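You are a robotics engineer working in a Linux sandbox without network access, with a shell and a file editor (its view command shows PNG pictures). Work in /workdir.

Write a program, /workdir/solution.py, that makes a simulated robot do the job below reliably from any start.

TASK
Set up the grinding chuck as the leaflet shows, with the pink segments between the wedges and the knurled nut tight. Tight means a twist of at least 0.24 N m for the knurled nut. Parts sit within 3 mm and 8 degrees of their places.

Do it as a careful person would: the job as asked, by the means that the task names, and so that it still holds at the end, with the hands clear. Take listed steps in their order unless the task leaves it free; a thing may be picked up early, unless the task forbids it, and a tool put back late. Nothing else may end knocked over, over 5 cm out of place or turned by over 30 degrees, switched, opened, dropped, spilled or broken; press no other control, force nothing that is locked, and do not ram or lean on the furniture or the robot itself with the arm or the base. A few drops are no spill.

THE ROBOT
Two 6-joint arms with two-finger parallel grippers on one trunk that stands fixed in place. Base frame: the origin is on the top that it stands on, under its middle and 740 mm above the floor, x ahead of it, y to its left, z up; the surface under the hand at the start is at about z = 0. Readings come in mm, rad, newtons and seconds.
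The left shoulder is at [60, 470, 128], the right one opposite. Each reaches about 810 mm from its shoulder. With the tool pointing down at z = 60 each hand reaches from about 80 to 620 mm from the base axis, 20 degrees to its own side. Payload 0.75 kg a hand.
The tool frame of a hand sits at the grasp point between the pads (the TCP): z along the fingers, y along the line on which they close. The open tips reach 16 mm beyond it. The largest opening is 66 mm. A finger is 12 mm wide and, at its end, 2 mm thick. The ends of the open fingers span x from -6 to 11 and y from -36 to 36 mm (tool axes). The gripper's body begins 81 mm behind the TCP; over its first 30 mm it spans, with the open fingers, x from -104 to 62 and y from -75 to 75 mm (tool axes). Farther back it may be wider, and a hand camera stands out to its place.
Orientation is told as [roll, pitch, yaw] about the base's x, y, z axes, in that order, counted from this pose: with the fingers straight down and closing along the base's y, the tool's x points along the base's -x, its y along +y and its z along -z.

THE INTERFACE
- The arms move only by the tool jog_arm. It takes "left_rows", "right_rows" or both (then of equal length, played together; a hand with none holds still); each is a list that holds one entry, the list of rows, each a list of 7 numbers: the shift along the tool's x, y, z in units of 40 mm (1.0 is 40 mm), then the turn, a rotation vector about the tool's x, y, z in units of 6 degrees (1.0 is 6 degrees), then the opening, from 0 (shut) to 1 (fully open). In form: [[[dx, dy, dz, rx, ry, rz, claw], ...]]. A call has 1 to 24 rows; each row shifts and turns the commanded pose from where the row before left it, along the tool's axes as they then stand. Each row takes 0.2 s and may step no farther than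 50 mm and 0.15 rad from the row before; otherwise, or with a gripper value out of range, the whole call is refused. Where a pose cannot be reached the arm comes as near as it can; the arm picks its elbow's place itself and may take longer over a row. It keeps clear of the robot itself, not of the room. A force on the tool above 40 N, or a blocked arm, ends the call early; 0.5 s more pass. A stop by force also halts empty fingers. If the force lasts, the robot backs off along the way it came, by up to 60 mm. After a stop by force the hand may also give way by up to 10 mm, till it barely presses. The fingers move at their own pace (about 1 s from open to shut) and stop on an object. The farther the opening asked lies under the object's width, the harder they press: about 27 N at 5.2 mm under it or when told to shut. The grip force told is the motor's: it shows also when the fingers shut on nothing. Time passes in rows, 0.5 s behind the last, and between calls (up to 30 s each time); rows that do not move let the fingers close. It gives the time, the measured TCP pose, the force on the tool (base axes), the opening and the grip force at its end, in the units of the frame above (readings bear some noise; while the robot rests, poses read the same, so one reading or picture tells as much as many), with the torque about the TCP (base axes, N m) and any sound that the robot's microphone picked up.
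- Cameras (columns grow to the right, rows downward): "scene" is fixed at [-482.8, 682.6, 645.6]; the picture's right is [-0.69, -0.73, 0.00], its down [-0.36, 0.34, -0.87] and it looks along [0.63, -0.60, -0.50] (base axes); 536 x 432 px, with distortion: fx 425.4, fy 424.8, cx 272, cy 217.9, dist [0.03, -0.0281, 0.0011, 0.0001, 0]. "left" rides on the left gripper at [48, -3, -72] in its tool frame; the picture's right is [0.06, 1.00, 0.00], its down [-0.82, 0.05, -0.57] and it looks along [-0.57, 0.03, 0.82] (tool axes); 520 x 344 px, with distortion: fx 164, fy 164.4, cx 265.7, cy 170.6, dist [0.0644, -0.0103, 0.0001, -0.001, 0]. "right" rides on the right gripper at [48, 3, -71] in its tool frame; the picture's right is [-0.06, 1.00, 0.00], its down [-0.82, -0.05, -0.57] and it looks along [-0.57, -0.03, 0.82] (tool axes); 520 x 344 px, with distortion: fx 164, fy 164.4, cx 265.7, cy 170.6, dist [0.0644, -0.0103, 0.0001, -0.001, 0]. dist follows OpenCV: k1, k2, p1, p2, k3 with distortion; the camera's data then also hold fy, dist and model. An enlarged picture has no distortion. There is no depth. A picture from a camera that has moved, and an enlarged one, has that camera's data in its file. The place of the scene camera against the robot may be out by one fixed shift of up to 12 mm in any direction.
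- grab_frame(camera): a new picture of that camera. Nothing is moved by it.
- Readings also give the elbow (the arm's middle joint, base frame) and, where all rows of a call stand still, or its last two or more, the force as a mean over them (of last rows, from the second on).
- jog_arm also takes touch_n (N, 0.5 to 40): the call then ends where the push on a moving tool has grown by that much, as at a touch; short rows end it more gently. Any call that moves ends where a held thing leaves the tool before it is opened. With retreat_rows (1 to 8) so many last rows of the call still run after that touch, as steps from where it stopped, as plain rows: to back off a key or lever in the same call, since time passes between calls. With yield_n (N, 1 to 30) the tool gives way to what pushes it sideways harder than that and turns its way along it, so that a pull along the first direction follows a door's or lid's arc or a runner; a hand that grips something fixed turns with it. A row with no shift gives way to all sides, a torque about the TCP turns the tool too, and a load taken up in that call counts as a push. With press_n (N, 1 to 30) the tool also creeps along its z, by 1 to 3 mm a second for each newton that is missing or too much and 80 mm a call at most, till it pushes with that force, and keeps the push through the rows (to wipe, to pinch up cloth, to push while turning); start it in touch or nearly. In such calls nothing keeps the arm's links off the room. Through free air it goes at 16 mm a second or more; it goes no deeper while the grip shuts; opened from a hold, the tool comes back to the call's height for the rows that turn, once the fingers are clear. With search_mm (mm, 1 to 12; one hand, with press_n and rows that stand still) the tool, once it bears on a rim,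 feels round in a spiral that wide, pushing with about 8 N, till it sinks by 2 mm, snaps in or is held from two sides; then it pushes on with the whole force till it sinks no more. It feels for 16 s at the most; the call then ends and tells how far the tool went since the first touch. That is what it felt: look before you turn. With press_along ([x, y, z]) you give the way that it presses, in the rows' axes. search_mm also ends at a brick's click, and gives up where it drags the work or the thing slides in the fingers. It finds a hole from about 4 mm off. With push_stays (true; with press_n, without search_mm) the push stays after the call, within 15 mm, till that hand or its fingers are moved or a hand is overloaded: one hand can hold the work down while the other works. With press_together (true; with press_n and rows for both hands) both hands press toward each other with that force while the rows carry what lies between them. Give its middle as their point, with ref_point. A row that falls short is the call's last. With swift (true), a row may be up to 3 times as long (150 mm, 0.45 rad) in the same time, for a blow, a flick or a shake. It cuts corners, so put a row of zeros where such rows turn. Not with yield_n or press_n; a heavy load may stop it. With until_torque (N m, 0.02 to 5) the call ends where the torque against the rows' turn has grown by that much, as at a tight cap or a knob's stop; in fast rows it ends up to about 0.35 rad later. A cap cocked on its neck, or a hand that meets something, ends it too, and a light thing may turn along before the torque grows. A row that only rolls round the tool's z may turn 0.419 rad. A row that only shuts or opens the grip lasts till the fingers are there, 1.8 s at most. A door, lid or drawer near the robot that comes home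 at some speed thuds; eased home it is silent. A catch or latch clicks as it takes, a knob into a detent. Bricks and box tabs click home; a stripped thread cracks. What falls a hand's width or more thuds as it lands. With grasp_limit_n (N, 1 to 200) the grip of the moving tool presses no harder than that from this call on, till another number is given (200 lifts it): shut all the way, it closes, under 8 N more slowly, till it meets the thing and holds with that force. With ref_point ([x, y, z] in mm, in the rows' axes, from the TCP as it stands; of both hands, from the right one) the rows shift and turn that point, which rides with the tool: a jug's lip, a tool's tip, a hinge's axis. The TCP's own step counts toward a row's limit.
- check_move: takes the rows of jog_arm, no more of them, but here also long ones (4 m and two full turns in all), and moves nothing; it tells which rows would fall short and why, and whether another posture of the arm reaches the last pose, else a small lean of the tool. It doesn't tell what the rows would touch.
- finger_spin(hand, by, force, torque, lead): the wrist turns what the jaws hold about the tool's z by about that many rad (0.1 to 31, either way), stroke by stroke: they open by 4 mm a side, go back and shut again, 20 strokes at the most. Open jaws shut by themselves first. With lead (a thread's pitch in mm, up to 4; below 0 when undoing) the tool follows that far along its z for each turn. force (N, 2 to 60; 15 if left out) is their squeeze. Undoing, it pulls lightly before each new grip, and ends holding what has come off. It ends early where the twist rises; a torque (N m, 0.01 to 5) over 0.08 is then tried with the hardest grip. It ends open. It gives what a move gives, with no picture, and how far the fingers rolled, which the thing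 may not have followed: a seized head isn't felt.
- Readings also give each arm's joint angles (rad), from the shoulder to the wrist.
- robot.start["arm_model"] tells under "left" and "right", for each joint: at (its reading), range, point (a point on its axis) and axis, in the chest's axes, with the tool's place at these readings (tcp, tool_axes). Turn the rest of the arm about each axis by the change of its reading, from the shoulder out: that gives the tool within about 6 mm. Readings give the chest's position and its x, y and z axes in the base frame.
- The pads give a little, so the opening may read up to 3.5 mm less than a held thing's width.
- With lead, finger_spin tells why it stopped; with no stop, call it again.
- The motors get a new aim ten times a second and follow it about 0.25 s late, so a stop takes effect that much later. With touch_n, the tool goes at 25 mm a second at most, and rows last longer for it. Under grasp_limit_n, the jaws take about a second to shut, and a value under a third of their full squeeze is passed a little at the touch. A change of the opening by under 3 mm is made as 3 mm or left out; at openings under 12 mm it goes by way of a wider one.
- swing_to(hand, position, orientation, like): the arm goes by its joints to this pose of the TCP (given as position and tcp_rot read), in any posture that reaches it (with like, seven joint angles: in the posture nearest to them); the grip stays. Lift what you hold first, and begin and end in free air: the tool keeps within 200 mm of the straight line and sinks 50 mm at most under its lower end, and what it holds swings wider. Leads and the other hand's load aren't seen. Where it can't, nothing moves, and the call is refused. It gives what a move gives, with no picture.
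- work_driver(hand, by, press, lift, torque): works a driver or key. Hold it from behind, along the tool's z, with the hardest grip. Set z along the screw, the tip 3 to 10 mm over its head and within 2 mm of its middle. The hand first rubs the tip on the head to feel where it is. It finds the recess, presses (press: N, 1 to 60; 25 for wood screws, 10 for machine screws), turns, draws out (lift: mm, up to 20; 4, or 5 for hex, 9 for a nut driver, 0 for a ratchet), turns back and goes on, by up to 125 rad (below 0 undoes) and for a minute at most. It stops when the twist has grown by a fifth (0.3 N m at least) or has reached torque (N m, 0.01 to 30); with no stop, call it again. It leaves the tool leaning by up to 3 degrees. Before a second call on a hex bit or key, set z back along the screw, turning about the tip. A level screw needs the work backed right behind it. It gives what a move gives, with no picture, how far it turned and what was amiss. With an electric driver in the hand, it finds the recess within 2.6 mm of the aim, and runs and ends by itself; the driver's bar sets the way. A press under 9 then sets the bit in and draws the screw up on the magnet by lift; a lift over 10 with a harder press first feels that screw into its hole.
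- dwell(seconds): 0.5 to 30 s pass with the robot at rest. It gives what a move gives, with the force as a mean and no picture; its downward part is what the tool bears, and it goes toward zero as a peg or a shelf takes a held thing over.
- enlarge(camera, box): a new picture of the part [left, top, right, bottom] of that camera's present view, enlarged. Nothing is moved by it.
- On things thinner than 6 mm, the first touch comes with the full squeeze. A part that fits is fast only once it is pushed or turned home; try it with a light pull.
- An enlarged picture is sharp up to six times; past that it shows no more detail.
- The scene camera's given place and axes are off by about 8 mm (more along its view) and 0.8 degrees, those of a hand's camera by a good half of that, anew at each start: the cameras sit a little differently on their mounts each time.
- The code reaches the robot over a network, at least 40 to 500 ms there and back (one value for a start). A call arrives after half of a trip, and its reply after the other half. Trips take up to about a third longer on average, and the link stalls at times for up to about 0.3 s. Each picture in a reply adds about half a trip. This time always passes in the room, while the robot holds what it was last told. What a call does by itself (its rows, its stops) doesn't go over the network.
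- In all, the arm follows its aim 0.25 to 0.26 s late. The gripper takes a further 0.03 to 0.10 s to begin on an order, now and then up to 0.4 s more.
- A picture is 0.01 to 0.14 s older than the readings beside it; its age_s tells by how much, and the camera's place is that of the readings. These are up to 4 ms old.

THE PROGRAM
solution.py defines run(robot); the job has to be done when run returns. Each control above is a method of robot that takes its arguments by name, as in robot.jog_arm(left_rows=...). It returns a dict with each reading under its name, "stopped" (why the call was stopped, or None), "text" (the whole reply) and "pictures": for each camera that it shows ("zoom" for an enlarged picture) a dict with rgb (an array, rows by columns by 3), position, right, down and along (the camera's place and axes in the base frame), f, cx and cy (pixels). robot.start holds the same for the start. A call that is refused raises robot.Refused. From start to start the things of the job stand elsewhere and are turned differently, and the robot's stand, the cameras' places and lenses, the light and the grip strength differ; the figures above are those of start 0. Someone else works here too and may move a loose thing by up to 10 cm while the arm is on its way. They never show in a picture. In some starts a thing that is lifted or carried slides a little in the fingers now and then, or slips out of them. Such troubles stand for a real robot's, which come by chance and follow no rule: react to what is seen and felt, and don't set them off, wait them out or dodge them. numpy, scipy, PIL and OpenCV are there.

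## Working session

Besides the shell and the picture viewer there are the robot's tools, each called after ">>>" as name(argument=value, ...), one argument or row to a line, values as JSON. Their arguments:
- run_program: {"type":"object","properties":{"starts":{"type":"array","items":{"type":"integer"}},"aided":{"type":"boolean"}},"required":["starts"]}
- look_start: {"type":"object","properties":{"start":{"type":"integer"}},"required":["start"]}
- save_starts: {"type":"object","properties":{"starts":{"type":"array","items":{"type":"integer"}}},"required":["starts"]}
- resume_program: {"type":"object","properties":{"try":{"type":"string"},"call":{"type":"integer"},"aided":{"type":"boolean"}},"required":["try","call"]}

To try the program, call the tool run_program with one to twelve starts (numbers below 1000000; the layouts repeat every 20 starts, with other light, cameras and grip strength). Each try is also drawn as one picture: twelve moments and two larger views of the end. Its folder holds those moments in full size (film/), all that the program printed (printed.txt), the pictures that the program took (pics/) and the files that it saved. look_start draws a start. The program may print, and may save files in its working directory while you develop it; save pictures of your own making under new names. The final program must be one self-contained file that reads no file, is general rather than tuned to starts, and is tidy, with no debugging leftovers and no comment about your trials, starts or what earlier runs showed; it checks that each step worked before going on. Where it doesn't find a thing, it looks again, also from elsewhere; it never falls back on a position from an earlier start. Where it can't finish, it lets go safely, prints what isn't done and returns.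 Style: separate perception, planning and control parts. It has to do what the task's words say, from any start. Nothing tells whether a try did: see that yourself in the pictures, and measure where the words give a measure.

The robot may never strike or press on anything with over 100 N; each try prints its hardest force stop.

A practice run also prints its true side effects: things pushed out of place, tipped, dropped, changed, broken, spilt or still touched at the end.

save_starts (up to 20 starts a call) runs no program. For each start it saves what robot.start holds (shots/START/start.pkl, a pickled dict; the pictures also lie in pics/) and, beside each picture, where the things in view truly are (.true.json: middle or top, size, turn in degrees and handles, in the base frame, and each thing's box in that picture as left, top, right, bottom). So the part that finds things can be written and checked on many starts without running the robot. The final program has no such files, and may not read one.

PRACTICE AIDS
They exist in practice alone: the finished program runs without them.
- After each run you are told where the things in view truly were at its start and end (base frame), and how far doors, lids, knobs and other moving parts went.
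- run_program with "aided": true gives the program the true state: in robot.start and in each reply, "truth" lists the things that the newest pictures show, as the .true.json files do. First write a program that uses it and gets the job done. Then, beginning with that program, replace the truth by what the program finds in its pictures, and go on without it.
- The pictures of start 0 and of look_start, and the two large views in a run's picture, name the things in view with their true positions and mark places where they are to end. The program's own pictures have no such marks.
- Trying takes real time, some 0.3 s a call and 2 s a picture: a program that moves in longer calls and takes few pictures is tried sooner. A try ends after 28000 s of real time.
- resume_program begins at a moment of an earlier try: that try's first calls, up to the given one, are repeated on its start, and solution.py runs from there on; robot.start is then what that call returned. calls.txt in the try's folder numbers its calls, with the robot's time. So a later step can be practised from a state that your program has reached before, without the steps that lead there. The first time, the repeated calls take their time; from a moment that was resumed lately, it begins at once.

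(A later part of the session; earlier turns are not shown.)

```bash
cd /workdir; cat src/c_fit.py src/d_find.py
```

```text
# ------------------------------------------------------------------- perception: model fitting

class Picture:
    """One enlarged, and so undistorted, picture."""

    def __init__(self, data):
        self.rgb = data["rgb"]
        self.f = np.array([data["f"], data.get("fy", data["f"])], float)
        self.centre = np.array([data["cx"], data["cy"]]) - 0.5
        self.size = np.array(self.rgb.shape[1::-1])
        r, g, b = np.moveaxis(np.log(self.rgb.astype(np.float32) + 20), 2, 0)
        self.tones = np.dstack([(r + g + b) / 3, 1.2 * (r - b), 0.7 * (r + b - 2 * g)])

    def project(self, points):
        return points[..., :2] / np.maximum(points[..., 2:], 1.0) * self.f + self.centre

    def holds(self, pixels, border):
        return ((pixels > border) & (pixels < self.size - 1 - border)).all(-1)

    def sample(self, pixels, image=None):
        pixels = pixels.astype(np.float32)
        return cv2.remap(self.tones if image is None else image, pixels[..., 0], pixels[..., 1], cv2.INTER_LINEAR,
                         borderMode=cv2.BORDER_REPLICATE)

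    def silhouette(self, triangles):
        """Mask of what these triangles, given in the camera's frame, cover."""
        mask = np.zeros(self.size[::-1], np.uint8)
        for corners in self.project(triangles[(triangles[..., 2] > 5).all(1)]):
            cv2.fillConvexPoly(mask, np.round(corners * 8).astype(np.int32), 1, shift=3)
        return mask

    def edges_across(self, pixels, along, reach, blur):
        """Offsets and strengths of the five best edges found square to each piece of line."""
        across = np.c_[-along[:, 1], along[:, 0]]
        half = int(np.ceil(reach + 2 * blur + 1))
        steps = np.arange(-half, half + 1.0)
        grid = pixels[:, None] + steps[:, None] * across[:, None]
        profile = sum(self.sample(grid + k * max(1, 0.8 * blur) * along[:, None]) for k in range(-2, 3)) / 5
        slope = np.linalg.norm(gaussian_filter1d(profile, blur, axis=1, order=1, mode="nearest"), axis=2)
        slope *= 2.5 * np.sqrt(blur * blur + 0.6) * self.holds(grid, 1)
        a, b, c = slope[:, :-2], slope[:, 1:-1], slope[:, 2:]
        peaks = np.where((b > a) & (b >= c) & (a > 0) & (c > 0) & (np.abs(steps[1:-1]) <= reach), b, 0)
        best = np.argsort(-peaks, 1)[:, :5]
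        a, b, c, peaks = (np.take_along_axis(x, best, 1) for x in (a, b, c, peaks))
        return across, steps[1:-1][best] + (peaks > 0) * 0.5 * (a - c) / np.minimum(a - 2 * b + c, -1e-9), peaks


class Shot:
    """The pictures that a hand's camera took from one place, sharpest first."""

    def __init__(self, pictures, joints, gap, calibration):
        self.pictures = sorted(pictures, key=lambda p: -p.f[0])
        self.joints, self.gap, self.calibration = joints, gap, calibration
        self.fingers = finger_triangles(gap)
        self.update()

    def update(self):
        self.hand = self.calibration.hand(self.joints)
        self.camera = self.hand @ self.calibration.mount

    def on_plane(self, picture, pixel, height):
        """The point of the level plane at this height that a pixel shows."""
        ray = self.camera[:3, :3] @ np.r_[(pixel - picture.centre) / picture.f, 1]
        return self.camera[:3, 3] + ray * (height - self.camera[2, 3]) / min(ray[2], -0.05)

    def sees(self, points):
        """Which of these points of the room lie in a picture and not behind the fingers."""
        local = apply(inv(self.camera), points)
        inside = np.any([p.holds(p.project(local), 3) for p in self.pictures], 0) & (local[:, 2] > 10)
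        inside[inside] = ~hidden(local[inside], apply(inv(self.calibration.mount), self.fingers))
        return inside


def hidden(points, triangles, slack=2.0):
    """Which points lie behind a triangle; all in the camera's frame."""
    if not len(triangles) or not len(points):
        return np.zeros(len(points), bool)
    a, b, c = triangles.swapaxes(0, 1)
    dual = np.stack([np.cross(b, c), np.cross(c, a), np.cross(a, b)])
    volume = (dual[0] * a).sum(1)
    front = volume < -1e-6
    dual = (dual[:, front] / volume[front, None]).astype(np.float32)
    nearer = (points * (1 - slack / np.linalg.norm(points, axis=1))[:, None]).astype(np.float32)
    u, v, w = (nearer @ d.T for d in dual)
    return ((u >= 0) & (v >= 0) & (w >= 0) & (u + v + w > 1)).any(1)


def visible_points(shot, shape, T, blockers):
    to_camera = inv(shot.camera)
    chosen = shape.facing((inv(T) @ shot.camera)[:3, 3])
    if not len(shape.triangles):
        return chosen
    chosen = chosen[shot.sees(apply(T, shape.points[chosen]))]
    triangles = apply(to_camera, np.vstack([apply(T, shape.triangles), blockers]))
    return chosen[~hidden(apply(to_camera @ T, shape.points[chosen]), triangles)]


class Match:
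    """The edges in one picture that may belong to some points of a shape; scale is their doubt in rad."""

    def __init__(self, shot, picture, shape, chosen, T, scale):
        self.picture, self.to_camera, self.points = picture, inv(shot.camera), shape.points[chosen]
        local = apply(self.to_camera @ T, self.points)
        pixels = picture.project(local)
        along = picture.project(apply(self.to_camera @ T, self.points + 0.1 * shape.tangent[chosen])) - pixels
        self.sigma = max(0.7, scale * picture.f[0])
        self.across, offsets, strength = picture.edges_across(
            pixels, unit(along), max(3, 3.5 * scale * picture.f[0]), max(0.8, 0.35 * scale * picture.f[0]))
        self.places = (pixels * self.across).sum(1)[:, None] + offsets
        self.trust = strength ** 2 / (strength ** 2 + 0.06 ** 2) * np.sqrt(strength / (strength + 0.1))
        foreshortening = np.linalg.norm(along, axis=1) * local[:, 2] / (0.1 * picture.f[0])
        self.weight = shape.weight[chosen] * np.minimum(1, 1.3 * foreshortening)

    def equations(self, T):
        """Normal equations for a small move of the shape in its own frame, and how well it agrees now."""
        T = self.to_camera @ T
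        local = apply(T, self.points)
        misses = self.places - (self.picture.project(local) * self.across).sum(1)[:, None]
        belief = self.trust * np.exp(-0.5 * (misses / self.sigma) ** 2)
        total = belief.sum(1)
        miss = (belief * misses).sum(1) / (total + 1e-12)
        slope = self.across * self.picture.f / local[:, 2:]
        shift = np.c_[slope, -(slope * local[:, :2]).sum(1) / local[:, 2]] @ T[:3, :3]
        J = np.c_[shift, np.cross(self.points, shift)]
        weighted = J * (total / (total + 0.15) * self.weight / (2 * self.sigma) ** 2)[:, None]
        return weighted.T @ J, weighted.T @ miss, belief.max(1) @ self.weight


class Fit:
    """A shape's pose, the share of its edges that were found, their number, and the pose's information."""

    def __init__(self, T, score=0.0, support=0.0, information=None):
        self.pose, self.score, self.support, self.information = T, score, support, information


def doubt(x, y, z, roll, pitch, yaw):
    """Information matrix for standard deviations in mm and degrees along a shape's own axes."""
    return np.diag(1 / np.r_[x, y, z, np.radians([roll, pitch, yaw])] ** 2)


def table_doubt(T, sideways, height, lean, yaw):
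    """The same for standard deviations along and about the room's axes, of a shape at T."""
    axes = np.kron(np.eye(2), T[:3, :3])
    return axes.T @ doubt(sideways, sideways, height, lean, lean, yaw) @ axes


def fit(shots, shape, T, prior, scales, blockers=NO_TRIANGLES, anchor=None):
    """Pull a shape onto the edges in the shots, coarse to fine (scales in mrad), tied to anchor by prior."""
    anchor = T if anchor is None else anchor
    result = Fit(T)
    for scale in scales:
        matches = []
        for shot in shots:
            chosen = visible_points(shot, shape, T, blockers)
            for picture in shot.pictures:
                inside = picture.holds(picture.project(apply(inv(shot.camera) @ T, shape.points[chosen])), 4)
                if inside.any():
                    matches.append(Match(shot, picture, shape, chosen[inside], T, scale / 1000))
                chosen = chosen[~inside]
        if not matches:
            return Fit(T)
        for _ in range(5):
            H, b, agreement = (sum(terms) for terms in zip(*(m.equations(T) for m in matches)))
            T = T @ twist(1.3 * np.linalg.solve(H + prior, b + prior @ untwist(inv(T) @ anchor)))
        support = sum(m.weight.sum() for m in matches)
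        result = Fit(T, agreement / support, support, H)
    return result


def best_fit(shots, shape, guesses, prior, coarse, fine, blockers=NO_TRIANGLES, anchor=None, keep=2):
    """Fit all guesses coarsely, the most promising ones finely, and give the best."""
    rough = [(fit(shots, shape, T, prior, coarse, blockers, anchor), T if anchor is None else anchor) for T in guesses]
    rough.sort(key=lambda pair: -pair[0].score)
    return max((fit(shots, shape, f.pose, prior, fine, blockers, a) for f, a in rough[:keep]), key=lambda f: f.score)


# ---------------------------------------------------------------------- perception: finding things

def fit_fingers(shot):
    """Where the fingertips are seen to be; the camera may sit a centimetre off its stated place."""
    guesses = [shot.camera @ pose([x, 0, z]) @ inv(shot.calibration.mount) for x in (0, -3, 3) for z in (0, -8, 8)]
    return best_fit([shot], finger_outline(shot.gap), guesses, doubt(6, 6, 6, 0.7, 0.7, 0.9), (30, 15, 8), (5, 3, 2, 1),
                    anchor=shot.hand)


def wood_colour(shots):
    """The commonest chroma in these shots."""
    chroma = np.vstack([p.tones[::6, ::6, 1:].reshape(-1, 2) for shot in shots for p in shot.pictures])
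    warm = chroma[chroma[:, 0] > np.percentile(chroma[:, 0], 35)]
    return np.median(warm, 0)


def colour_shares(picture, wood):
    """For each colour, how much each pixel has of it, from 0 to 1."""
    chroma = cv2.GaussianBlur(picture.tones[..., 1:], (0, 0), 1.0)
    near = np.linalg.norm(chroma - wood, axis=2) < 0.12
    chroma = chroma - (np.median(chroma[near], 0) if near.mean() > 0.05 else wood)
    cost = np.array([((chroma - np.float32(offset)) ** 2).sum(2) for offset in COLOURS.values()]) / 0.03
    belief = np.exp(cost.min(0) - cost)
    return dict(zip(COLOURS, belief / belief.sum(0)))


class TopView:
    """Some measure of the pictures, laid out on a level plane and seen from above."""

    ORIGIN, STEP, SIZE = np.array([-100, -500]), 3, (230, 334)

    def __init__(self, shots, height, measure):
        cells = np.stack(np.meshgrid(*(np.arange(n) * self.STEP + o for n, o in zip(self.SIZE, self.ORIGIN)), [height]), -1)[:, :, 0]
        total, count = np.zeros(self.SIZE[::-1]), np.zeros(self.SIZE[::-1])
        for shot in shots:
            local = apply(inv(shot.camera), cells)
            for picture in shot.pictures:
                pixels = picture.project(local)
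                inside = picture.holds(pixels, 0) & (local[..., 2] > 10)
                total += inside * picture.sample(pixels, measure(shot, picture).astype(np.float32))
                count += inside
        self.values, self.known = total / np.maximum(count, 1), (count > 0) * 1.0
        self.y, self.x = np.mgrid[-85:86, -85:86] * self.STEP

    def contrast(self, inside, outside, enough):
        """For each place, the mean under one mask of (x, y) less that under another, discounted where less than enough of them is seen."""
        shares, means = [], []
        for mask in (inside, outside):
            share, total = (cv2.filter2D(image, -1, mask / mask.sum(), borderType=cv2.BORDER_CONSTANT)
                            for image in (self.known, self.values))
            shares.append(share)
            means.append(total / (share + 1e-3))
        return (means[0] - means[1]) * np.minimum(1, np.minimum(*shares) / enough)

    def peak(self, merit):
        return np.r_[self.ORIGIN + self.STEP * np.array(np.unravel_index(merit.argmax(), merit.shape)[::-1]), 0]

    def strike_out(self, merit, centre, radius):
        cv2.circle(merit, [int(v) for v in (centre[:2] - self.ORIGIN) / self.STEP], int(radius / self.STEP), -1, -1)


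def fit_chuck_roughly(shot, guess):
    """The chuck's place, but not its turn, from a shot that is not yet calibrated."""
    loose = doubt(15, 15, 10, 2, 2, 1)
    found = fit([shot], CHUCK, guess, loose, (20, 12, 6, 3, 2))
    if found.score < 0.62:
        shifted = [guess @ pose(s) for s in ((0, 0, 0), (15, 0, 0), (-15, 0, 0), (0, 15, 0), (0, -15, 0))]
        found = max(found, best_fit([shot], CHUCK, shifted, loose, (40, 25), (15, 8, 4, 2)), key=lambda f: f.score)
    return found


def turn_to_pins(shots, chuck):
    """The chuck's pose turned so that its pins are where the shots show them."""
    guesses = [chuck @ yawed(a) for a in range(-30, 30, 3)]
    return best_fit(shots, PINS, guesses, doubt(0.1, 0.1, 0.1, 0.02, 0.02, 2), (5,), (4, 2)).pose


def find_chuck(shots):
    """Try the places that look most like a dark disc, apart from the robot; None if none is the chuck."""
    view = TopView(shots, 23, lambda _, p: p.tones[..., 0] < np.percentile(p.tones[..., 0], 70) - 0.4)
    distance = np.hypot(view.x, view.y)
    merit = view.contrast(distance < 72, (distance > 86) & (distance < 101), 0.4)
    for centre, radius in [((0, 0), 110)] + [(foot, 170) for foot in FEET]:
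        view.strike_out(merit, np.array(centre), radius)
    for _ in range(4):
        guess = pose(view.peak(merit))
        view.strike_out(merit, guess[:3, 3], 45)
        shot = max(shots, key=lambda s: s.sees(apply(guess, CHUCK.points[::10])).sum())
        found = fit_chuck_roughly(shot, guess)
        if found.support > 150 and found.score > 0.42:
            return pose([*found.pose[:2, 3], 0])
    return None


def find_leaflet(shots, woods):
    """The leaflet's pose, from where its long front edge and its corners cover the wood; None if it isn't seen."""
    view = TopView(shots, 0, lambda shot, p: np.clip(3.5 * (0.9 - colour_shares(p, woods[shot.calibration])["wood"]), 0, 1))
    best = (0.4, None)
    for yaw in range(-30, 31, 2):
        x, y = np.tensordot(yawed(-yaw)[:2, :2], [view.x, view.y], 1)
        beyond = abs(y) - LEAFLET_HALF
        inner = (x > 0) & (x < 15) & (beyond < 0)
        front = view.contrast(inner, (x < 0) & (x > -15) & (beyond < 0), 0.9)
        ends = view.contrast(inner & (beyond > -25), (abs(x) < 15) & (beyond > 0) & (beyond < 25), 0.9)
        merit = (2 * front + ends) / 3
        for foot in FEET:
            view.strike_out(merit, np.array(foot), 220)
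        if merit.max() > best[0]:
            best = (merit.max(), yawed(yaw, view.peak(merit)))
    return best[1] if best[1] is None else fit(shots, LEAFLET, best[1], doubt(3, 3, 0.3, 0.1, 0.1, 1), (8, 4, 3)).pose


def in_plain_view(shot, solid, T, blockers):
    """Whether a shot would show a solid at this pose whole, near enough and from above."""
    ray = T[:3, 3] - shot.camera[:3, 3]
    corners = apply(T, solid.corners)
    shown = shot.sees(corners) & ~hidden(apply(inv(shot.camera), corners), apply(inv(shot.camera), blockers))
    return shown.mean() > 0.85 and np.linalg.norm(ray[:2]) < -ray[2]


def outline_guesses(shot, picture, share, kind, seed, rests):
    """Poses in which a part would cover the patch of its colour round a seed pixel, best first, with their merit."""
    to_camera, guesses = inv(shot.camera), []
    for rest in rests:
        height = apply(rest, kind.middle)[2]
        T = pose(shot.on_plane(picture, seed, height) - UP * height) @ rest
        corners = picture.project(apply(to_camera @ T, kind.solid.corners)) - seed
        half = int(min(np.abs(corners).max(), 200)) + 7
        shape = np.zeros((2 * half + 1,) * 2, np.uint8)
        if kind is STAR:
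            for triangle in picture.project(apply(to_camera @ T, kind.solid.triangles)) - seed:
                cv2.fillConvexPoly(shape, np.round(triangle + half).astype(np.int32), 1)
        else:
            cv2.fillConvexPoly(shape, cv2.convexHull(np.round(corners + half).astype(np.int32)), 1)
        band = np.ones((9, 9), np.uint8)
        rim, outside = shape - cv2.erode(shape, band), cv2.dilate(shape, band) - shape
        kernel = 0.5 * shape / shape.sum() + 0.5 * rim / rim.sum() - 0.7 * outside / outside.sum()
        reach = int(0.6 * half)
        patch = cv2.getRectSubPix(share, (2 * (half + reach) + 1,) * 2, seed.tolist())
        _, merit, _, place = cv2.minMaxLoc(cv2.matchTemplate(patch, kernel.astype(np.float32), cv2.TM_CCORR))
        guesses.append((merit, pose(shot.on_plane(picture, seed + place - reach, height) - UP * height) @ rest))
    return sorted(guesses, key=lambda guess: -guess[0])


def fit_loose_part(shot, kind, guesses, blockers):
    fits = [fit([shot], kind.solid, T, table_doubt(T, 5, 2, 0.5, 8), (12, 7, 4), blockers) for T in guesses]
    fits = sorted(fits, key=lambda f: -f.score)[:2]
    return max((fit([shot], kind.solid, f.pose, table_doubt(f.pose, 2, 1, 0.5, 3), (2.5, 1.5), blockers) for f in fits),
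               key=lambda f: f.score)


def find_parts(shot, wood, blockers, kinds=KINDS):
    """The loose parts that a shot shows whole, apart from what the blockers' triangles cover: (kind, fit) pairs."""
    to_camera, found = inv(shot.camera), []
    for picture in shot.pictures:
        pixels_per_mm = picture.f[0] / shot.camera[2, 3]
        covered = picture.silhouette(apply(to_camera, np.vstack([blockers, apply(shot.hand, shot.fingers)])))
        for colour, share in colour_shares(picture, wood).items():
            candidates = [kind for kind in kinds if kind.colour == colour]
            share = (share * (1 - covered)).astype(np.float32)
            patch = cv2.morphologyEx((share > 0.5).astype(np.uint8), cv2.MORPH_CLOSE, np.ones((5, 5)))
            if colour == "grey":
                broad = (cv2.distanceTransform(patch, cv2.DIST_L2, 3) < 32 * pixels_per_mm).astype(np.uint8)
                patch &= cv2.distanceTransform(broad, cv2.DIST_L2, 3) > 34 * pixels_per_mm
            while candidates:
                _, depth, _, seed = cv2.minMaxLoc(cv2.distanceTransform(np.pad(patch, 1), cv2.DIST_L2, 3)[1:-1, 1:-1])
                if depth < 4.5 * pixels_per_mm:
                    break
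                cv2.circle(patch, seed, int(1.5 * depth) + 1, 0, -1)
                if shot.on_plane(picture, seed, 40 if colour == "pink" else 10)[0] < TABLE_EDGE:
                    continue
                kind, result = identify(shot, picture, share, candidates, np.array(seed, float), blockers)
                if kind:
                    patch &= 1 - cv2.dilate(picture.silhouette(apply(to_camera @ result.pose, kind.solid.triangles)), np.ones((7, 7)))
                    if shot.sees(apply(result.pose, kind.solid.corners)).mean() > 0.75:
                        found.append((kind, result))
    return found


def identify(shot, picture, share, kinds, seed, blockers):
    """Which of these kinds the patch round a seed pixel is, standing or else fallen, and its fit."""
    best = (0.55, None, None)
    for fallen in (False, True):
        for kind in kinds:
            guesses = outline_guesses(shot, picture, share, kind, seed, kind.fallen if fallen else kind.standing)
            if guesses and guesses[0][0] > (0.45 if kind.colour == "grey" else 0.3):
                merit = guesses[0][0]
                result = fit_loose_part(shot, kind, [T for m, T in guesses[:5] if m > merit - 0.12], blockers)
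                best = max(best, (result.score + 0.3 * merit - 0.06 * fallen, kind, result), key=lambda entry: entry[0])
        if best[0] > 0.74:
            break
    return best[1:]
```

```bash
cd /workdir; cat src/e_kin.py src/f_plan.py
```

```text
# ---------------------------------------------------------------- kinematics and calibration

JOINTS = [0, 1, 3, 4, 5, 6]


class Chain:
    """An arm's kinematics as its motors read them."""

    def __init__(self, start, side):
        model, chest = start["arm_model"][side], np.round(start["chest position"])
        self.rest, self.limits = np.array(model["at"])[JOINTS], np.array(model["range"])[JOINTS]
        self.pivots, self.axes = np.array(model["point"])[JOINTS] + chest, unit(np.array(model["axis"])[JOINTS])
        self.mirror = np.sign(self.axes[0, 2])
        self.tool = pose(model["tcp"] + chest, squared(np.array(model["tool_axes"]).T))

    def links(self, joints):
        R, p, pivots, axes = np.eye(3), np.zeros(3), [], []
        for pivot, axis, angle in zip(self.pivots, self.axes, joints - self.rest):
            pivots.append(R @ pivot + p)
            axes.append(R @ axis)
            R = R @ turn(axis * angle)
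            p = pivots[-1] - R @ pivot
        return pose(p, R) @ self.tool, np.array(pivots), np.array(axes)

    def forward(self, joints):
        return self.links(joints)[0]

    def jacobian(self, joints):
        T, pivots, axes = self.links(joints)
        return T, np.vstack([np.cross(axes, T[:3, 3] - pivots).T, axes.T])

    def inverse(self, target, joints):
        """Joint angles for a tool pose, found from a posture near it; None if there are none."""
        for _ in range(40):
            T, J = self.jacobian(joints)
            error = untwist(inv(T) @ target).reshape(2, 3) @ T[:3, :3].T
            step = np.linalg.lstsq(J, error.ravel(), rcond=None)[0]
            joints = joints + step * min(1, 0.4 / max(np.abs(step).max(), 1e-9))
            if np.abs(step).max() < 1e-5:
                return joints
        return None

    def allows(self, joints, margin=0.08):
        return joints is not None and (joints > self.limits[:, 0] + margin).all() and (joints < self.limits[:, 1] - margin).all()

    def posture(self, target):
        """Elbow-up joint angles for a tool pose, with the wrist roll inside its range."""
        wrist = apply(target, np.array([0, 0, -200.0])) - self.pivots[1]
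        upper, fore = (complex(np.hypot(*d[:2]) * np.sign(d[0]), d[2]) for d in np.diff(self.pivots[[1, 2, 4]], axis=0))
        span = complex(np.hypot(*wrist[:2]), wrist[2])
        rise = np.arccos(np.clip((abs(upper) ** 2 + abs(span) ** 2 - abs(fore) ** 2) / (2 * abs(upper * span)), -1, 1))
        elbow = abs(upper) * np.exp(1j * (np.angle(span) + rise))
        lean, bend = self.rest[1:3] + np.angle([upper / elbow, fore / upper * elbow / (span - elbow)])
        guess = np.array([self.mirror * np.arctan2(wrist[1], wrist[0]), lean, bend, 0, np.pi - lean - bend, 0])
        offset = inv(self.forward(guess)) @ target
        guess[5] = self.mirror * np.arctan2(offset[1, 0], offset[0, 0])
        joints = self.inverse(target, guess)
        if joints is not None:
            joints[5] = (joints[5] + np.pi) % (2 * np.pi) - np.pi
        return joints


class Calibration:
    """Where an arm's hand and camera truly are: a shifted base, joint offsets and a shifted camera."""

    SIGMA = np.r_[[2.0] * 3, 0.015, 0.01, 0.008, 0.045, 0.03, 0.045, [6.0] * 3, [0.012] * 3]

    def __init__(self, chain, nominal_mount):
        self.chain, self.nominal_mount, self.values = chain, nominal_mount, np.zeros(15)
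        self.chuck_sights, self.finger_sights = [], []

    @property
    def mount(self):
        return self.nominal_mount @ twist(self.values[9:])

    def hand(self, joints):
        return pose(self.values[:3]) @ self.chain.forward(joints + self.values[3:9])

    def joints(self, hand, near=None):
        target = pose(-self.values[:3]) @ hand
        joints = self.chain.posture(target) if near is None else self.chain.inverse(target, near + self.values[3:9])
        return None if joints is None else joints - self.values[3:9]

    @staticmethod
    def sight(shot, found, floor):
        """A fit as the camera saw it, with a matrix that turns a pose error into standard deviations."""
        covariance = np.linalg.inv(found.information + doubt(*[50] * 6)) + np.linalg.inv(floor)
        return shot.joints, inv(shot.camera) @ found.pose, np.linalg.cholesky(np.linalg.inv(covariance)).T

    def misses(self, chuck):
        mount = self.mount
        return ([scale @ untwist(inv(self.hand(joints) @ mount @ seen) @ chuck) for joints, seen, scale in self.chuck_sights]
                + [scale @ untwist(inv(mount @ seen)) for _, seen, scale in self.finger_sights])


def adjust(calibrations, chuck):
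    """Make the arms' calibrations and the chuck's place on the table agree with all sights; gives that place."""
    def residuals(x):
        rows = []
        for calibration, values in zip(calibrations, x[3:].reshape(len(calibrations), -1)):
            calibration.values = values
            rows += calibration.misses(yawed(x[2], [x[0], x[1], 0]))
        return np.array(rows)

    x = np.concatenate([chuck[:2, 3], [yaw_of(chuck)], *(c.values for c in calibrations)])
    sigma = np.concatenate([[100, 100, 30], *[Calibration.SIGMA] * len(calibrations)])
    for _ in range(4):
        now = residuals(x)
        J = np.array([residuals(x + step) - now for step in np.diag(1e-5 * sigma)]) / 1e-5
        weights = np.ones((len(now), 1))
        for _ in range(8):
            A = (J * weights).reshape(len(x), -1)
            step = np.linalg.solve(A @ J.reshape(len(x), -1).T + np.eye(len(x)), -A @ now.ravel() - np.r_[0, 0, 0, (x / sigma)[3:]])
            weights = 1 / (1 + ((now + np.tensordot(step, J, 1)) ** 2).sum(1, keepdims=True) / 25)
        x = x + step * sigma
        if np.abs(step).max() < 0.1:
            break
    residuals(x)
    return yawed(x[2], [x[0], x[1], 0])


# ------------------------------------------------------------------------------------ planning

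ROOMY = 10.0


class Obstacle:
    """The convex hull of some points, grown by a margin."""

    def __init__(self, corners, margin=0.0):
        corners = corners.reshape(-1, 3)
        planes = np.unique(ConvexHull(corners).equations.round(3), axis=0)
        self.normals, self.offsets = planes[:, :3].T, planes[:, 3] - margin
        self.low, self.high = corners.min(0) - margin - 2 * ROOMY, corners.max(0) + margin + 2 * ROOMY


def room(obstacles, balls):
    """The least distance from obstacles to balls (x, y, z, radius), up to ROOMY."""
    least, low, high = ROOMY, balls[:, :3].min(0), balls[:, :3].max(0)
    for o in obstacles:
        if (low < o.high).all() and (high > o.low).all():
            near = balls[((balls[:, :3] > o.low) & (balls[:, :3] < o.high)).all(1)]
            least = ((near[:, :3] @ o.normals + o.offsets).max(1) - near[:, 3]).min(initial=least)
    return least


def box_balls(box, step, radius):
    sides = [np.linspace(a, b, int((b - a) / step) + 2) for a, b in zip(box[::2], box[1::2])]
    points = np.stack(np.meshgrid(*sides), -1).reshape(-1, 3)
    points = points[((points == box[::2]) | (points == box[1::2])).any(1)]
    return np.c_[points, np.full(len(points), radius)]


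def finger_balls():
    rings = [(-1.65 - 0.354 * h, 8.45 + 0.196 * h, 0, 1.6 + 0.46 * h, TIP - h, 0.1 * h) for h in range(0, 60, 4)]
    rings += [(-22, 28, 0, 32, z, 5) for z in range(-45, -85, -8)]
    return np.vstack([box_balls(np.array([*ring[:5], ring[4]]), 8, ring[5]) for ring in rings])


FINGER = np.unique(finger_balls(), axis=0)
PALM = np.vstack([box_balls(np.array(box), 12, 5) for box in (
    (-28, 28, -75, 75, -102, -80), (-104, -28, -25, 25, -142, -100), (28, 62, -10, 12, -90, -66), (-30, 30, -30, 30, -230, -100))])
ROBOT = [Obstacle(loft, 4) for loft in ROBOT_LOFTS]


def hand_balls(gap):
    finger = FINGER + [0, gap / 2, 0, 0]
    return np.vstack([PALM, finger, finger * [1, -1, 1, 1]])


def moved(T, balls):
    return np.c_[apply(T, balls[:, :3]), balls[:, 3]]


class Part:
    """A part that lies somewhere; seat is the number of its place on the chuck once it is there."""

    def __init__(self, kind, T, seat=None):
        self.kind, self.pose, self.seat = kind, T, seat
        self.triangles, self.middle = apply(T, kind.solid.triangles), apply(T, kind.middle)
        self.obstacle = Obstacle(apply(T, kind.solid.corners))

    def matches(self, T):
        """Whether the part at another pose would take nearly the same room."""
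        corners = apply(T, self.kind.solid.corners)
        return (corners @ self.obstacle.normals + self.obstacle.offsets).max() < 4

    def views(self):
        """Its pose, and that of the same part upside down if it is alike at both ends."""
        return [self.pose] + [self.pose @ self.kind.flip] * (self.kind is not STAR)


class World:
    """What is known to be on the table."""

    def __init__(self):
        self.chuck, self.leaflet, self.parts, self.furniture, self.chuck_body = None, None, [], [], []

    def furnish(self, chuck, leaflet):
        """Put chuck and leaflet in their places; what is on the chuck goes along."""
        self.parts = self.loose() + [Part(p.kind, chuck @ p.kind.seats[p.seat], p.seat) for p in self.seated()]
        self.chuck, self.leaflet = chuck, leaflet
        self.chuck_body = [Obstacle(apply(chuck, column(78, 23)))]
        self.furniture = [Obstacle(apply(chuck, column(5, 68))), Obstacle(apply(leaflet, LEAFLET.corners), 8)]

    def loose(self, kind=None):
        return [p for p in self.parts if p.seat is None and kind in (None, p.kind)]

    def seated(self, kind=None):
        return [p for p in self.parts if p.seat is not None and kind in (None, p.kind)]

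    def forget(self, part):
        self.parts = [p for p in self.parts if p is not part]

    def free_seats(self, kind):
        return sorted(set(range(len(kind.seats))) - {p.seat for p in self.seated(kind)})

    def missing(self):
        return [kind for kind in KINDS if len(self.loose(kind)) < len(self.free_seats(kind))]

    def faces_near(self, T, skip=None):
        """The triangles of the parts that may hide what is at a pose."""
        return np.vstack([NO_TRIANGLES] + [p.triangles for p in self.parts if p is not skip and apart(p.pose, T) < 110])

    def known_faces(self):
        return np.vstack([ROBOT_FACES, apply(self.leaflet, LEAFLET.triangles), apply(self.chuck, CHUCK.triangles),
                          *(p.triangles for p in self.parts)])

    def assembly(self):
        """The chuck with what is on it, in its own frame."""
        return Group([(CHUCK, pose())] + [(p.kind.solid, inv(self.chuck) @ p.pose) for p in self.seated()])

    def room(self, arm, joints, balls, skip=None, firmness=1):
        """The room round a hand; that to the table and the chuck, whose places are sure, counts firmness times."""
        true, read = moved(arm.calibration.hand(joints), balls), moved(arm.chain.forward(joints), balls)
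        firm = min((true[:, 2] - true[:, 3]).min(), room(self.chuck_body + [p.obstacle for p in self.seated() if p is not skip], true))
        return min(firmness * firm, room(ROBOT, read),
                   room(ROBOT + self.furniture + [p.obstacle for p in self.loose() if p is not skip], true))


class Grasp:
    """A hand pose in a part's frame. The pads touch at contact and close square to yaw; tilt leans about that line."""

    def __init__(self, contact, yaw, tilt, width, cost=0.0, pad=3.4):
        self.contact, self.hand = np.array(contact), hand_down(contact, yaw, tilt) @ pose([-pad, 0, 5 - TIP])
        self.width, self.cost = width, cost + 0.15 * abs(tilt) + 0.004 * tilt ** 2


TILTS = (0, 12, -12, 24, -24, 35, -35, 45, -45, 55, -55)


def block_grasps(height, edge, width):
    """By the inner and outer face; else by the two outer edges; else by the tapered sides."""
    ways = ((-0.25, 90, 20.5, 0), (edge, 0, width, 14), (-3, 0, width - 3, 25))
    return [Grasp([x, 0, height], yaw + flip, tilt, across, cost)
            for x, yaw, across, cost in ways for flip in (0, 180) for tilt in TILTS]


def ring_grasps(height, width, tilts, pad=3.4):
    return [Grasp(UP * height, yaw, tilt, width, pad=pad) for yaw in range(0, 360, 30) for tilt in tilts]


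GRASPS = {WEDGE: block_grasps(17, 8.4, 30), SEGMENT: block_grasps(44, 7, 41), STAR: ring_grasps(11.5, 30, TILTS[:5]),
          WASHER: ring_grasps(7.2, 24, TILTS[:7]), NUT: ring_grasps(8.5, 32, TILTS[:7], pad=0)}
PICK_PLAY, RELEASE_PLAY = 14, 10


def straight_up(arm, joints, height):
    """Joint waypoints from a posture to that with the hand this much higher; None where the arm can't."""
    hand, path = arm.calibration.hand(joints), [joints]
    for rise in np.linspace(0, height, int(abs(height) / 25) + 2)[1:]:
        path.append(arm.calibration.joints(raised(hand, rise), path[-1]))
        if not arm.chain.allows(path[-1]):
            return None
    return path


def awkwardness(world, arm, hand, gap, skip):
    """The cost of coming straight down to a hand pose; infinite where there is no room for it."""
    joints = arm.calibration.joints(hand) if hand[2, 2] < -0.4 and arm.sign * hand[1, 3] > -140 else None
    if not arm.chain.allows(joints, 0.2):
        return np.inf
    balls = hand_balls(gap)
    least = world.room(arm, joints, balls, skip, 10)
    path = straight_up(arm, joints, 70) if least > 0 else None
    if path is None:
        return np.inf
    least = min(least, *(world.room(arm, q, balls, skip, 10) for q in path[1:]))
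    return np.inf if least < 0 else 0.5 * max(0, 7 - least) ** 2 + 0.5 * joints[5] ** 2 + 0.2 * max(0, -arm.sign * hand[1, 3] - 60)


class Transfer:
    """One arm's job of taking a part, seen as lying at start, to a goal pose; seat is None for a goal on the table."""

    def __init__(self, cost, arm, part, start, grasp, seat, goal):
        self.cost, self.arm, self.part, self.start = cost, arm, part, start
        self.grasp, self.seat, self.goal = grasp, seat, goal


def cheapest_transfer(world, arms, parts, goals, most_tilt):
    """The best way to take any of the parts, all of one kind, to any of the (cost, seat, pose) goals; None if there is none."""
    best = Transfer(np.inf, *[None] * 6)
    for grasp in sorted(GRASPS[parts[0].kind], key=lambda g: g.cost):
        for arm in arms:
            if grasp.cost >= best.cost or lean_of(grasp.hand) > most_tilt:
                continue
            cost, part, start = min(((awkwardness(world, arm, T @ grasp.hand, grasp.width + PICK_PLAY, p) + (arm.sign * T[1, 3] < 0) * 20, p, T)
                                     for p in parts for T in p.views()), key=lambda option: option[0])
            for total, seat, goal in goals:
                total += grasp.cost + cost
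                total += total < best.cost and awkwardness(world, arm, goal @ grasp.hand, grasp.width + RELEASE_PLAY, part)
                if total < best.cost:
                    best = Transfer(total, arm, part, start, grasp, seat, goal)
    return best if best.arm else None


def seat_goals(world, kind):
    """The free seats; the cramped ones beside the robot's post are to be filled first, while there is a choice of parts."""
    turns = range(0, 360, {0: 90, 60: 60, 360: 360}[kind.repeat])
    seats = [(seat, world.chuck @ kind.seats[seat]) for seat in world.free_seats(kind)]
    seats.sort(key=lambda entry: apart(entry[1], pose()))
    return [(2 * rank, seat, T @ yawed(a)) for rank, (seat, T) in enumerate(seats) for a in turns]


def free_spot(world, near, skip):
    """The roomiest place on the table on the same side of the chuck as a pose."""
    side = 1 if near[1, 3] > world.chuck[1, 3] else -1
    others = [(p.pose, p.kind.radius) for p in world.loose() if p is not skip] + [(world.chuck, 78)]
    spots = [pose([x, side * y, 0]) for x in range(100, 221, 20) for y in range(120, 301, 20)]
    return max(spots, key=lambda T: min(110, *(apart(T, other) - radius for other, radius in others)) - 0.02 * apart(T, near))


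def table_goals(world, arms, part):
    """Upright poses at a free spot, each with the cost of going on to a seat from there."""
    spot, goals = free_spot(world, part.pose, part), []
    for yaw in range(0, 360 if part.kind.repeat == 360 else 1, 45):
        onward = cheapest_transfer(world, arms, [Part(part.kind, spot @ yawed(yaw))], seat_goals(world, part.kind), 15)
        goals += [(onward.cost, None, onward.start)] if onward else []
    return goals


def plan_transfer(world, arms, kind):
    """Take a part straight to a seat if that can be done well, else stand it up in the open to grasp it anew."""
    parts = world.loose(kind)
    best = cheapest_transfer(world, arms, parts, seat_goals(world, kind), 1 if kind is NUT else 40)
    for part in parts if not best or best.cost > 30 else []:
        staged = cheapest_transfer(world, arms, [part], table_goals(world, arms, part), 90)
        if staged:
            return best if best and best.cost < staged.cost + 5 else staged
    if not best:
        raise Trouble(f"there is no room to grasp the {kind.name}")
    return best


def plan_route(world, arm, goal, load=None):
    """Joint waypoints to a hand pose: straight up, across and straight down, no higher than needed."""
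    end = arm.calibration.joints(goal)
    if not arm.chain.allows(end):
        raise Trouble(f"the {arm.side} arm cannot reach its target")
    bare = hand_balls(arm.gap)
    balls = bare if load is None else np.vstack([bare, np.c_[load, np.full(len(load), 2)]])

    def least_room(path, shape):
        return min(world.room(arm, q, shape) for a, b in zip(path, path[1:])
                   for q in np.linspace(a, b, int(np.abs((b - a) * [500, 500, 400, 250, 250, 110]).sum() / 20) + 2))

    best = (-4, None)
    for rise, by_hub in itertools.product((0, 20, 45, 75, 120), (False, True)):
        height = max(arm.hand[2, 3], goal[2, 3]) + rise
        up, down = straight_up(arm, arm.joints, height - arm.hand[2, 3]), straight_up(arm, end, height - goal[2, 3])
        if up is None or down is None or (rise > 45 and least_room(up[-2:], bare) < 0):
            continue
        hub = arm.calibration.joints(hand_down([170, arm.sign * 190, height], 0))
        via = [np.r_[hub[:5], leg[-1][5]] for leg in (up, down)] * by_hub
        least = least_room([up[-1], *via, down[-1]], balls)
        if least > best[0] + 1:
            best = (least, up[1:] + via + down[::-1])
        if best[0] > 8:
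            break
    if best[1] is None:
        raise Trouble(f"there is no free way for the {arm.side} arm")
    return best[1]
```

```bash
cd /workdir; cat src/g_arm.py src/h_look.py
```

```text
# ------------------------------------------------------------------------------------- control

FULL_GAP = 65.9


class Friction:
    """How far each joint's command must lead the joint for it to move: sag and friction, estimated as it goes."""

    SCATTER = np.array([1.5, 3, 4, 2.2, 3.5, 3]) / 1000

    def __init__(self):
        self.state = np.zeros((6, 2))
        self.covariance = np.tile(np.diag([0.002, 0.0012]) ** 2, (6, 1, 1))

    def lead(self, chain, joints, way):
        pivots = chain.links(joints)[1]
        reach = np.linalg.norm(pivots[4, :2] - pivots[0, :2])
        sag = np.array([0, 4.3 - 0.06 * reach, -6, 0, -0.5, 0]) / 1000
        band = np.array([2.2, 5.5 + 0.0276 * reach, 7, 1.4, 3, 3.2]) / 1000
        return sag + self.state[:, 0] + way * np.maximum(band + self.state[:, 1], 0.3 * band)

    def learn(self, way, shortfall, travel):
        self.covariance += np.diag([0.0005, 0.0003]) ** 2 + min(1, travel) * np.diag([0.002, 0.0007]) ** 2
        for j in np.flatnonzero(way):
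            h = np.array([1, way[j]])
            gain = self.covariance[j] @ h / (h @ self.covariance[j] @ h + self.SCATTER[j] ** 2)
            self.state[j] += gain * shortfall[j]
            self.covariance[j] -= np.outer(gain, h @ self.covariance[j])


class Arm:
    """One arm with its gripper and camera, steered in joint space round the friction of its joints."""

    STILL = np.array([0.4, 0.8, 0.5, 1.0, 1.0, 2.0]) / 1000

    def __init__(self, robot, side):
        self.robot, self.side, self.sign = robot, side, 1 if side == "left" else -1
        self.chain, self.friction = Chain(robot.start, side), Friction()
        self.lens = robot.start["pictures"][side]
        self.read(robot.start)
        self.calibration = Calibration(self.chain, inv(self.chain.forward(self.joints)) @ self.camera_pose(self.lens))
        self.command, self.claw = self.joints.copy(), min(1.0, self.gap / FULL_GAP)

    @staticmethod
    def camera_pose(data):
        return pose(data["position"], squared(np.array([data["right"], data["down"], data["along"]]).T))

    @property
    def hand(self):
        return self.calibration.hand(self.joints)

    def read(self, reply):
        rotation = Rotation.from_euler("xyz", reply[self.side + "_tcp_rot"]).as_matrix() @ FINGERS_DOWN
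        rough = np.array(reply[self.side + "_joint angles"])[JOINTS]
        joints = self.chain.inverse(pose(reply[self.side + "_position"], rotation), rough)
        self.joints = rough if joints is None else joints
        self.gap, self.twist = reply[self.side + "_finger_gap"], reply[self.side + "_moment"][2]
        return reply

    def resync(self):
        """Put the robot's hidden commanded pose where this program believes it to be. Only in free air."""
        T = self.chain.forward(self.joints)
        self.command = self.joints.copy()
        self.read(self.robot.swing_to(
            hand=self.side, position=T[:3, 3].tolist(), like=np.insert(self.joints, 2, 0).tolist(),
            orientation=Rotation.from_matrix(T[:3, :3] @ FINGERS_DOWN).as_euler("xyz").tolist()))
        self.friction = Friction()

    def play(self, commands, pace, rest=0):
        """Send joint commands as rows of at most pace mm, then rest rows that stand still."""
        rows, T = [], self.chain.forward(self.command)
        for command in commands:
            goal = self.chain.forward(command)
            count = int(max(np.linalg.norm(goal[:3, 3] - T[:3, 3]) / pace, np.linalg.norm(command - self.command) / 0.13)) + 1
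            for joints in np.linspace(self.command, command, count + 1)[1:]:
                after = self.chain.forward(joints)
                step = untwist(inv(T) @ after)
                rows.append(np.r_[step[:3] / 40, np.degrees(step[3:]) / 6, self.claw].tolist())
                T = after
            self.command = command
        rows += [[0.0] * 6 + [self.claw]] * rest
        for first in range(0, len(rows), 24):
            stopped = self.jog(rows[first:first + 24])
            if stopped:
                raise Trouble(f"the {self.side} arm stopped: {stopped}")

    def jog(self, rows, **options):
        """Gives why the rows were stopped, or None. After a stop the robot's command is its measured pose."""
        stopped = self.read(self.robot.jog_arm(**{self.side + "_rows": [rows]}, **options))["stopped"]
        if stopped:
            self.command = self.joints.copy()
        return stopped

    @property
    def wrist(self):
        """The wrist's roll, clockwise as seen from above."""
        return self.joints[5] * self.chain.mirror

    def roll(self, angle, **options):
        """Turn the wrist alone, clockwise; tells whether it was stopped."""
        count = int(abs(angle) / 0.33) + 1
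        self.command = self.command + np.eye(6)[5] * angle * self.chain.mirror
        return bool(self.jog([[0, 0, 0, 0, 0, float(np.degrees(angle / count) / 6), self.claw]] * count, **options))

    def follow(self, waypoints, pace=30, learn=True):
        """Move through joint waypoints, each joint's command leading it by its friction."""
        commands, here, way = [], self.joints, None
        for goal in waypoints:
            before, way = way, np.sign(goal - here) * (np.abs(goal - here) > self.STILL)
            if before is None or (way != before).any():
                commands.append(here + self.friction.lead(self.chain, here, way))
            here = np.where(way, goal, here)
            commands.append(here + self.friction.lead(self.chain, here, way))
        travel = np.linalg.norm((here - self.joints)[:5])
        self.play(commands, pace, rest=1)
        if learn:
            self.friction.learn(way, here - self.joints, travel)

    def go(self, target):
        """Move the hand by the shortest way of the joints. Only high above the table."""
        joints = self.calibration.joints(target)
        if not self.chain.allows(joints):
            raise Trouble(f"the {self.side} arm cannot reach its target")
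        self.follow([joints])

    def relax(self):
        """Take the push out of the joints."""
        self.play([self.joints + self.friction.lead(self.chain, self.joints, 0)], 30, 1)

    def line(self, target, pace=15, learn=True):
        """Move the hand along a straight line."""
        start, joints, waypoints = self.hand, self.joints, []
        step = untwist(inv(start) @ target)
        for share in np.linspace(0, 1, int(np.linalg.norm(step[:3]) / 25) + 2)[1:]:
            joints = self.calibration.joints(start @ twist(share * step), joints)
            if joints is None:
                raise Trouble(f"the {self.side} arm cannot reach its target")
            waypoints.append(joints)
        self.follow(waypoints, pace, learn)

    def miss(self, target, point=UP * TIP):
        """How far a point of the hand (its frame) is from its target: sideways, upward, and in degrees."""
        shift = apply(self.hand, point) - apply(target, point)
        return np.linalg.norm(shift[:2]), shift[2], np.degrees(np.linalg.norm(untwist(inv(target) @ self.hand)[3:]))

    def settle(self, target, sideways=0.6, upward=1.0, point=UP * TIP):
        """Correct the hand's pose till it is within these bounds; tells whether it came within twice of them."""
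        for _ in range(8):
            aside, above, turned = self.miss(target, point)
            if aside < sideways and abs(above) < upward and turned < 0.8:
                return True
            self.line(target)
        aside, above, _ = self.miss(target, point)
        return aside < 2 * sideways and abs(above) < 2 * upward

    def grip(self, gap):
        """Open or shut the fingers while the joints stay where they are."""
        self.claw = float(np.clip(gap / FULL_GAP, 0, 1))
        self.play([], 30, 2)

    def box_round(self, points, border):
        """The 3:2 box of the camera's view that shows these points of the room, border rad wider."""
        local = apply(inv(self.hand @ self.calibration.mount), points)
        ray = local[:, :2] / np.maximum(local[:, 2:], 10)
        r2 = np.minimum((ray * ray).sum(1, keepdims=True), 3)
        pixels = self.lens["f"] * ray * (1 + self.lens["dist"][0] * r2 + self.lens["dist"][1] * r2 * r2)
        pixels += [self.lens["cx"], self.lens["cy"]]
        full = np.array(self.lens["rgb"].shape[1::-1])
        low, high = (np.clip(p, 0, full) for p in (pixels.min(0) - border * self.lens["f"], pixels.max(0) + border * self.lens["f"]))
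        size = np.minimum(np.array([1.5, 1]) * max(58, *((high - low) / [1.5, 1])), full)
        corner = np.clip((low + high - size) / 2, 0, full - size)
        return np.r_[corner, corner + size]

    def shoot(self, *boxes):
        pictures = [self.robot.enlarge(camera=self.side, box=[int(v) for v in box])["pictures"]["zoom"] for box in boxes]
        return Shot([Picture(p) for p in pictures], self.joints, self.gap, self.calibration)


# ---------------------------------------------------------------------- control: looking around

SURVEY_TILES = ([90, 0, 285, 130], [245, 0, 440, 130])
SURVEY_PLACES = ([(175, y) for y in (330, 230, 130, 30)],
                 [(x, y) for x, ys in ((250, (0, 90, 180, 270, 380)), (110, (280, 190, 100))) for y in ys])
# Yaw from the arm's heading, height, distance back from the axis, roll and pitch.
CHUCK_VIEWS = ((0, 170, 30, 0, 0), (-50, 115, 30, 8, 0), (-100, 150, 20, 0, 10), (-150, 115, 30, -8, 0),
               (-20, 115, 30, 0, -10), (50, 150, 30, 8, 0), (100, 115, 20, 0, 10), (150, 130, 30, -8, 0))


def survey_pose(arm, x, y):
    return hand_down([x, arm.sign * y, 250], -arm.sign * 90)


def parked_pose(arm):
    return survey_pose(arm, 200, 370)


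def survey_shots(arm, places):
    shots = []
    for place in places:
        arm.go(survey_pose(arm, *place))
        shots.append(arm.shoot(*SURVEY_TILES))
    return shots


def sight_fingers(arm):
    """Tie the camera to the hand by looking at the fingertips."""
    calibration = arm.calibration
    for y, gap in itertools.product((330, 400, 260, 190), (30, FULL_GAP)):
        arm.go(survey_pose(arm, 175, y))
        arm.grip(gap)
        shot = arm.shoot(arm.box_round(apply(arm.hand, finger_outline(arm.gap).points), 0.1))
        found = fit_fingers(shot)
        if found.score > 0.8:
            calibration.finger_sights.append(calibration.sight(shot, found, doubt(0.3, 0.3, 0.5, 0.2, 0.2, 0.2)))
        if len(calibration.finger_sights) == 2:
            break
    if not calibration.finger_sights:
        raise Trouble(f"the {arm.side} camera does not make out its fingers")
    adjust([calibration], pose())


def sight_chuck(arm, chuck):
    """Calibrate an arm by looking at the chuck from many sides; gives the chuck's pose as this arm sees it."""
    calibration, shots = arm.calibration, []
    heading = np.degrees(np.arctan2(*(chuck[:2, 3] - arm.chain.pivots[0, :2])[::-1]))
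    for yaw, height, back, roll, pitch in CHUCK_VIEWS:
        views = [hand_down([*chuck[:2, 3], z], heading + yaw) @ pose([-back, 0, 0], turn(np.radians([roll, pitch, 0])))
                 for z in (height, 115)]
        for view in [T for T in views if arm.chain.allows(calibration.joints(T), 0.15)][:1]:
            arm.go(view)
            shot = arm.shoot([130, 0, 390, 173])
            found = fit_chuck_roughly(shot, chuck)
            if found.score > 0.5:
                shots.append(shot)
                calibration.chuck_sights.append(calibration.sight(shot, found, doubt(0.4, 0.4, 0.4, 0.15, 0.15, 30)))
                chuck = adjust([calibration], chuck)
    if len(shots) < 5:
        raise Trouble(f"the {arm.side} camera does not make out the chuck")
    for shot in shots:
        shot.update()
    turned = turn_to_pins(shots[::2], chuck)
    chuck = turned @ yawed(60 * round(yaw_of(inv(turned) @ chuck) / 60))
    calibration.chuck_sights = [calibration.sight(shot, fit([shot], CHUCK, chuck, doubt(3, 3, 3, 1, 1, 2), (6, 3, 2, 1.5)),
                                                  doubt(0.25, 0.25, 0.25, 0.07, 0.07, 0.1)) for shot in shots]
    return chuck


class Lookout:
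    """Keeps the world up to date with the hands' cameras."""

    def __init__(self, arms, world):
        self.arms, self.world, self.wood = arms, world, {}

    def prepare(self):
        """Calibrate both arms and find everything on the table."""
        for arm in self.arms:
            arm.line(hand_down([200, arm.sign * 380, 250], 0), 30)
            arm.go(parked_pose(arm))
            arm.resync()
        chuck, shots = None, []
        for count, arm in enumerate(self.arms, 1):
            sight_fingers(arm)
            own = survey_shots(arm, SURVEY_PLACES[0])
            self.wood[arm.calibration] = wood_colour(own)
            chuck = sight_chuck(arm, self.seek_chuck(arm, own) if chuck is None else chuck)
            chuck = adjust([a.calibration for a in self.arms[:count]], chuck)
            arm.go(parked_pose(arm))
            shots += own
        for shot in shots:
            shot.update()
        self.world.furnish(chuck, self.seek_leaflet(shots))
        for shot in shots:
            self.take_in(shot)

    def seek_chuck(self, arm, shots):
        for places in SURVEY_PLACES[1:] + ([],):
            chuck = find_chuck(shots)
            if chuck is not None:
                return chuck
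            shots = survey_shots(arm, places)
        raise Trouble("the chuck is not to be seen")

    def seek_leaflet(self, shots):
        leaflet = find_leaflet(shots, self.wood)
        if leaflet is None:
            raise Trouble("the leaflet, which the hands must keep clear of, is not to be seen")
        return leaflet

    def travel(self, arm, goal, load=None):
        """Take a hand to a pose, round everything that is known, after parking the other one."""
        for other in self.arms:
            if other is not arm and apart(other.hand, parked_pose(other)) > 40:
                other.follow(plan_route(self.world, other, parked_pose(other)))
        arm.follow(plan_route(self.world, arm, goal, load))

    def search(self, near):
        """Look for missing parts from more and more places, beginning near a pose."""
        for places in SURVEY_PLACES:
            views = [(arm, survey_pose(arm, *place)) for arm in self.arms for place in places]
            for arm, view in sorted(views, key=lambda entry: apart(entry[1], near)):
                if self.world.missing() and arm.chain.allows(arm.calibration.joints(view)):
                    self.travel(arm, view)
                    self.take_in(arm.shoot(*SURVEY_TILES))

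    def see_chuck(self, shot, blockers):
        """The chuck's pose as an arm has to take it in its present posture; the world follows if it has shifted."""
        world = self.world
        found = fit([shot], world.assembly(), world.chuck, doubt(1.5, 1.5, 1.5, 0.3, 0.3, 0.5), (10, 5, 3, 2), blockers)
        if found.score < 0.33:
            raise Trouble("the chuck is not where it was")
        if apart(found.pose, world.chuck) > 2 or abs(yaw_of(inv(world.chuck) @ found.pose)) > 1.2:
            world.furnish(yawed(yaw_of(found.pose), [*found.pose[:2, 3], 0]), world.leaflet)
        return found.pose

    def take_in(self, shot):
        """Check the loose parts that a shot should show, drop those that it doesn't, and add what is new in it."""
        world, doubtful = self.world, []
        for part in world.loose():
            blockers = world.faces_near(part.pose, part)
            if in_plain_view(shot, part.kind.solid, part.pose, blockers):
                score = fit_loose_part(shot, part.kind, [part.pose], blockers).score
                if score < 0.5:
                    world.parts.remove(part)
                    doubtful += [part] * bool(score > 0.27)
        new = [Part(kind, found.pose) for kind, found in find_parts(shot, self.wood[shot.calibration], world.known_faces())]
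        for part in new + doubtful:
            same = [p for p in doubtful if p.kind is part.kind and p.matches(part.pose)]
            if all(np.linalg.norm((part.middle - p.middle)[:2]) > 17 for p in world.loose()):
                world.parts.append(same[0] if same else part)
```

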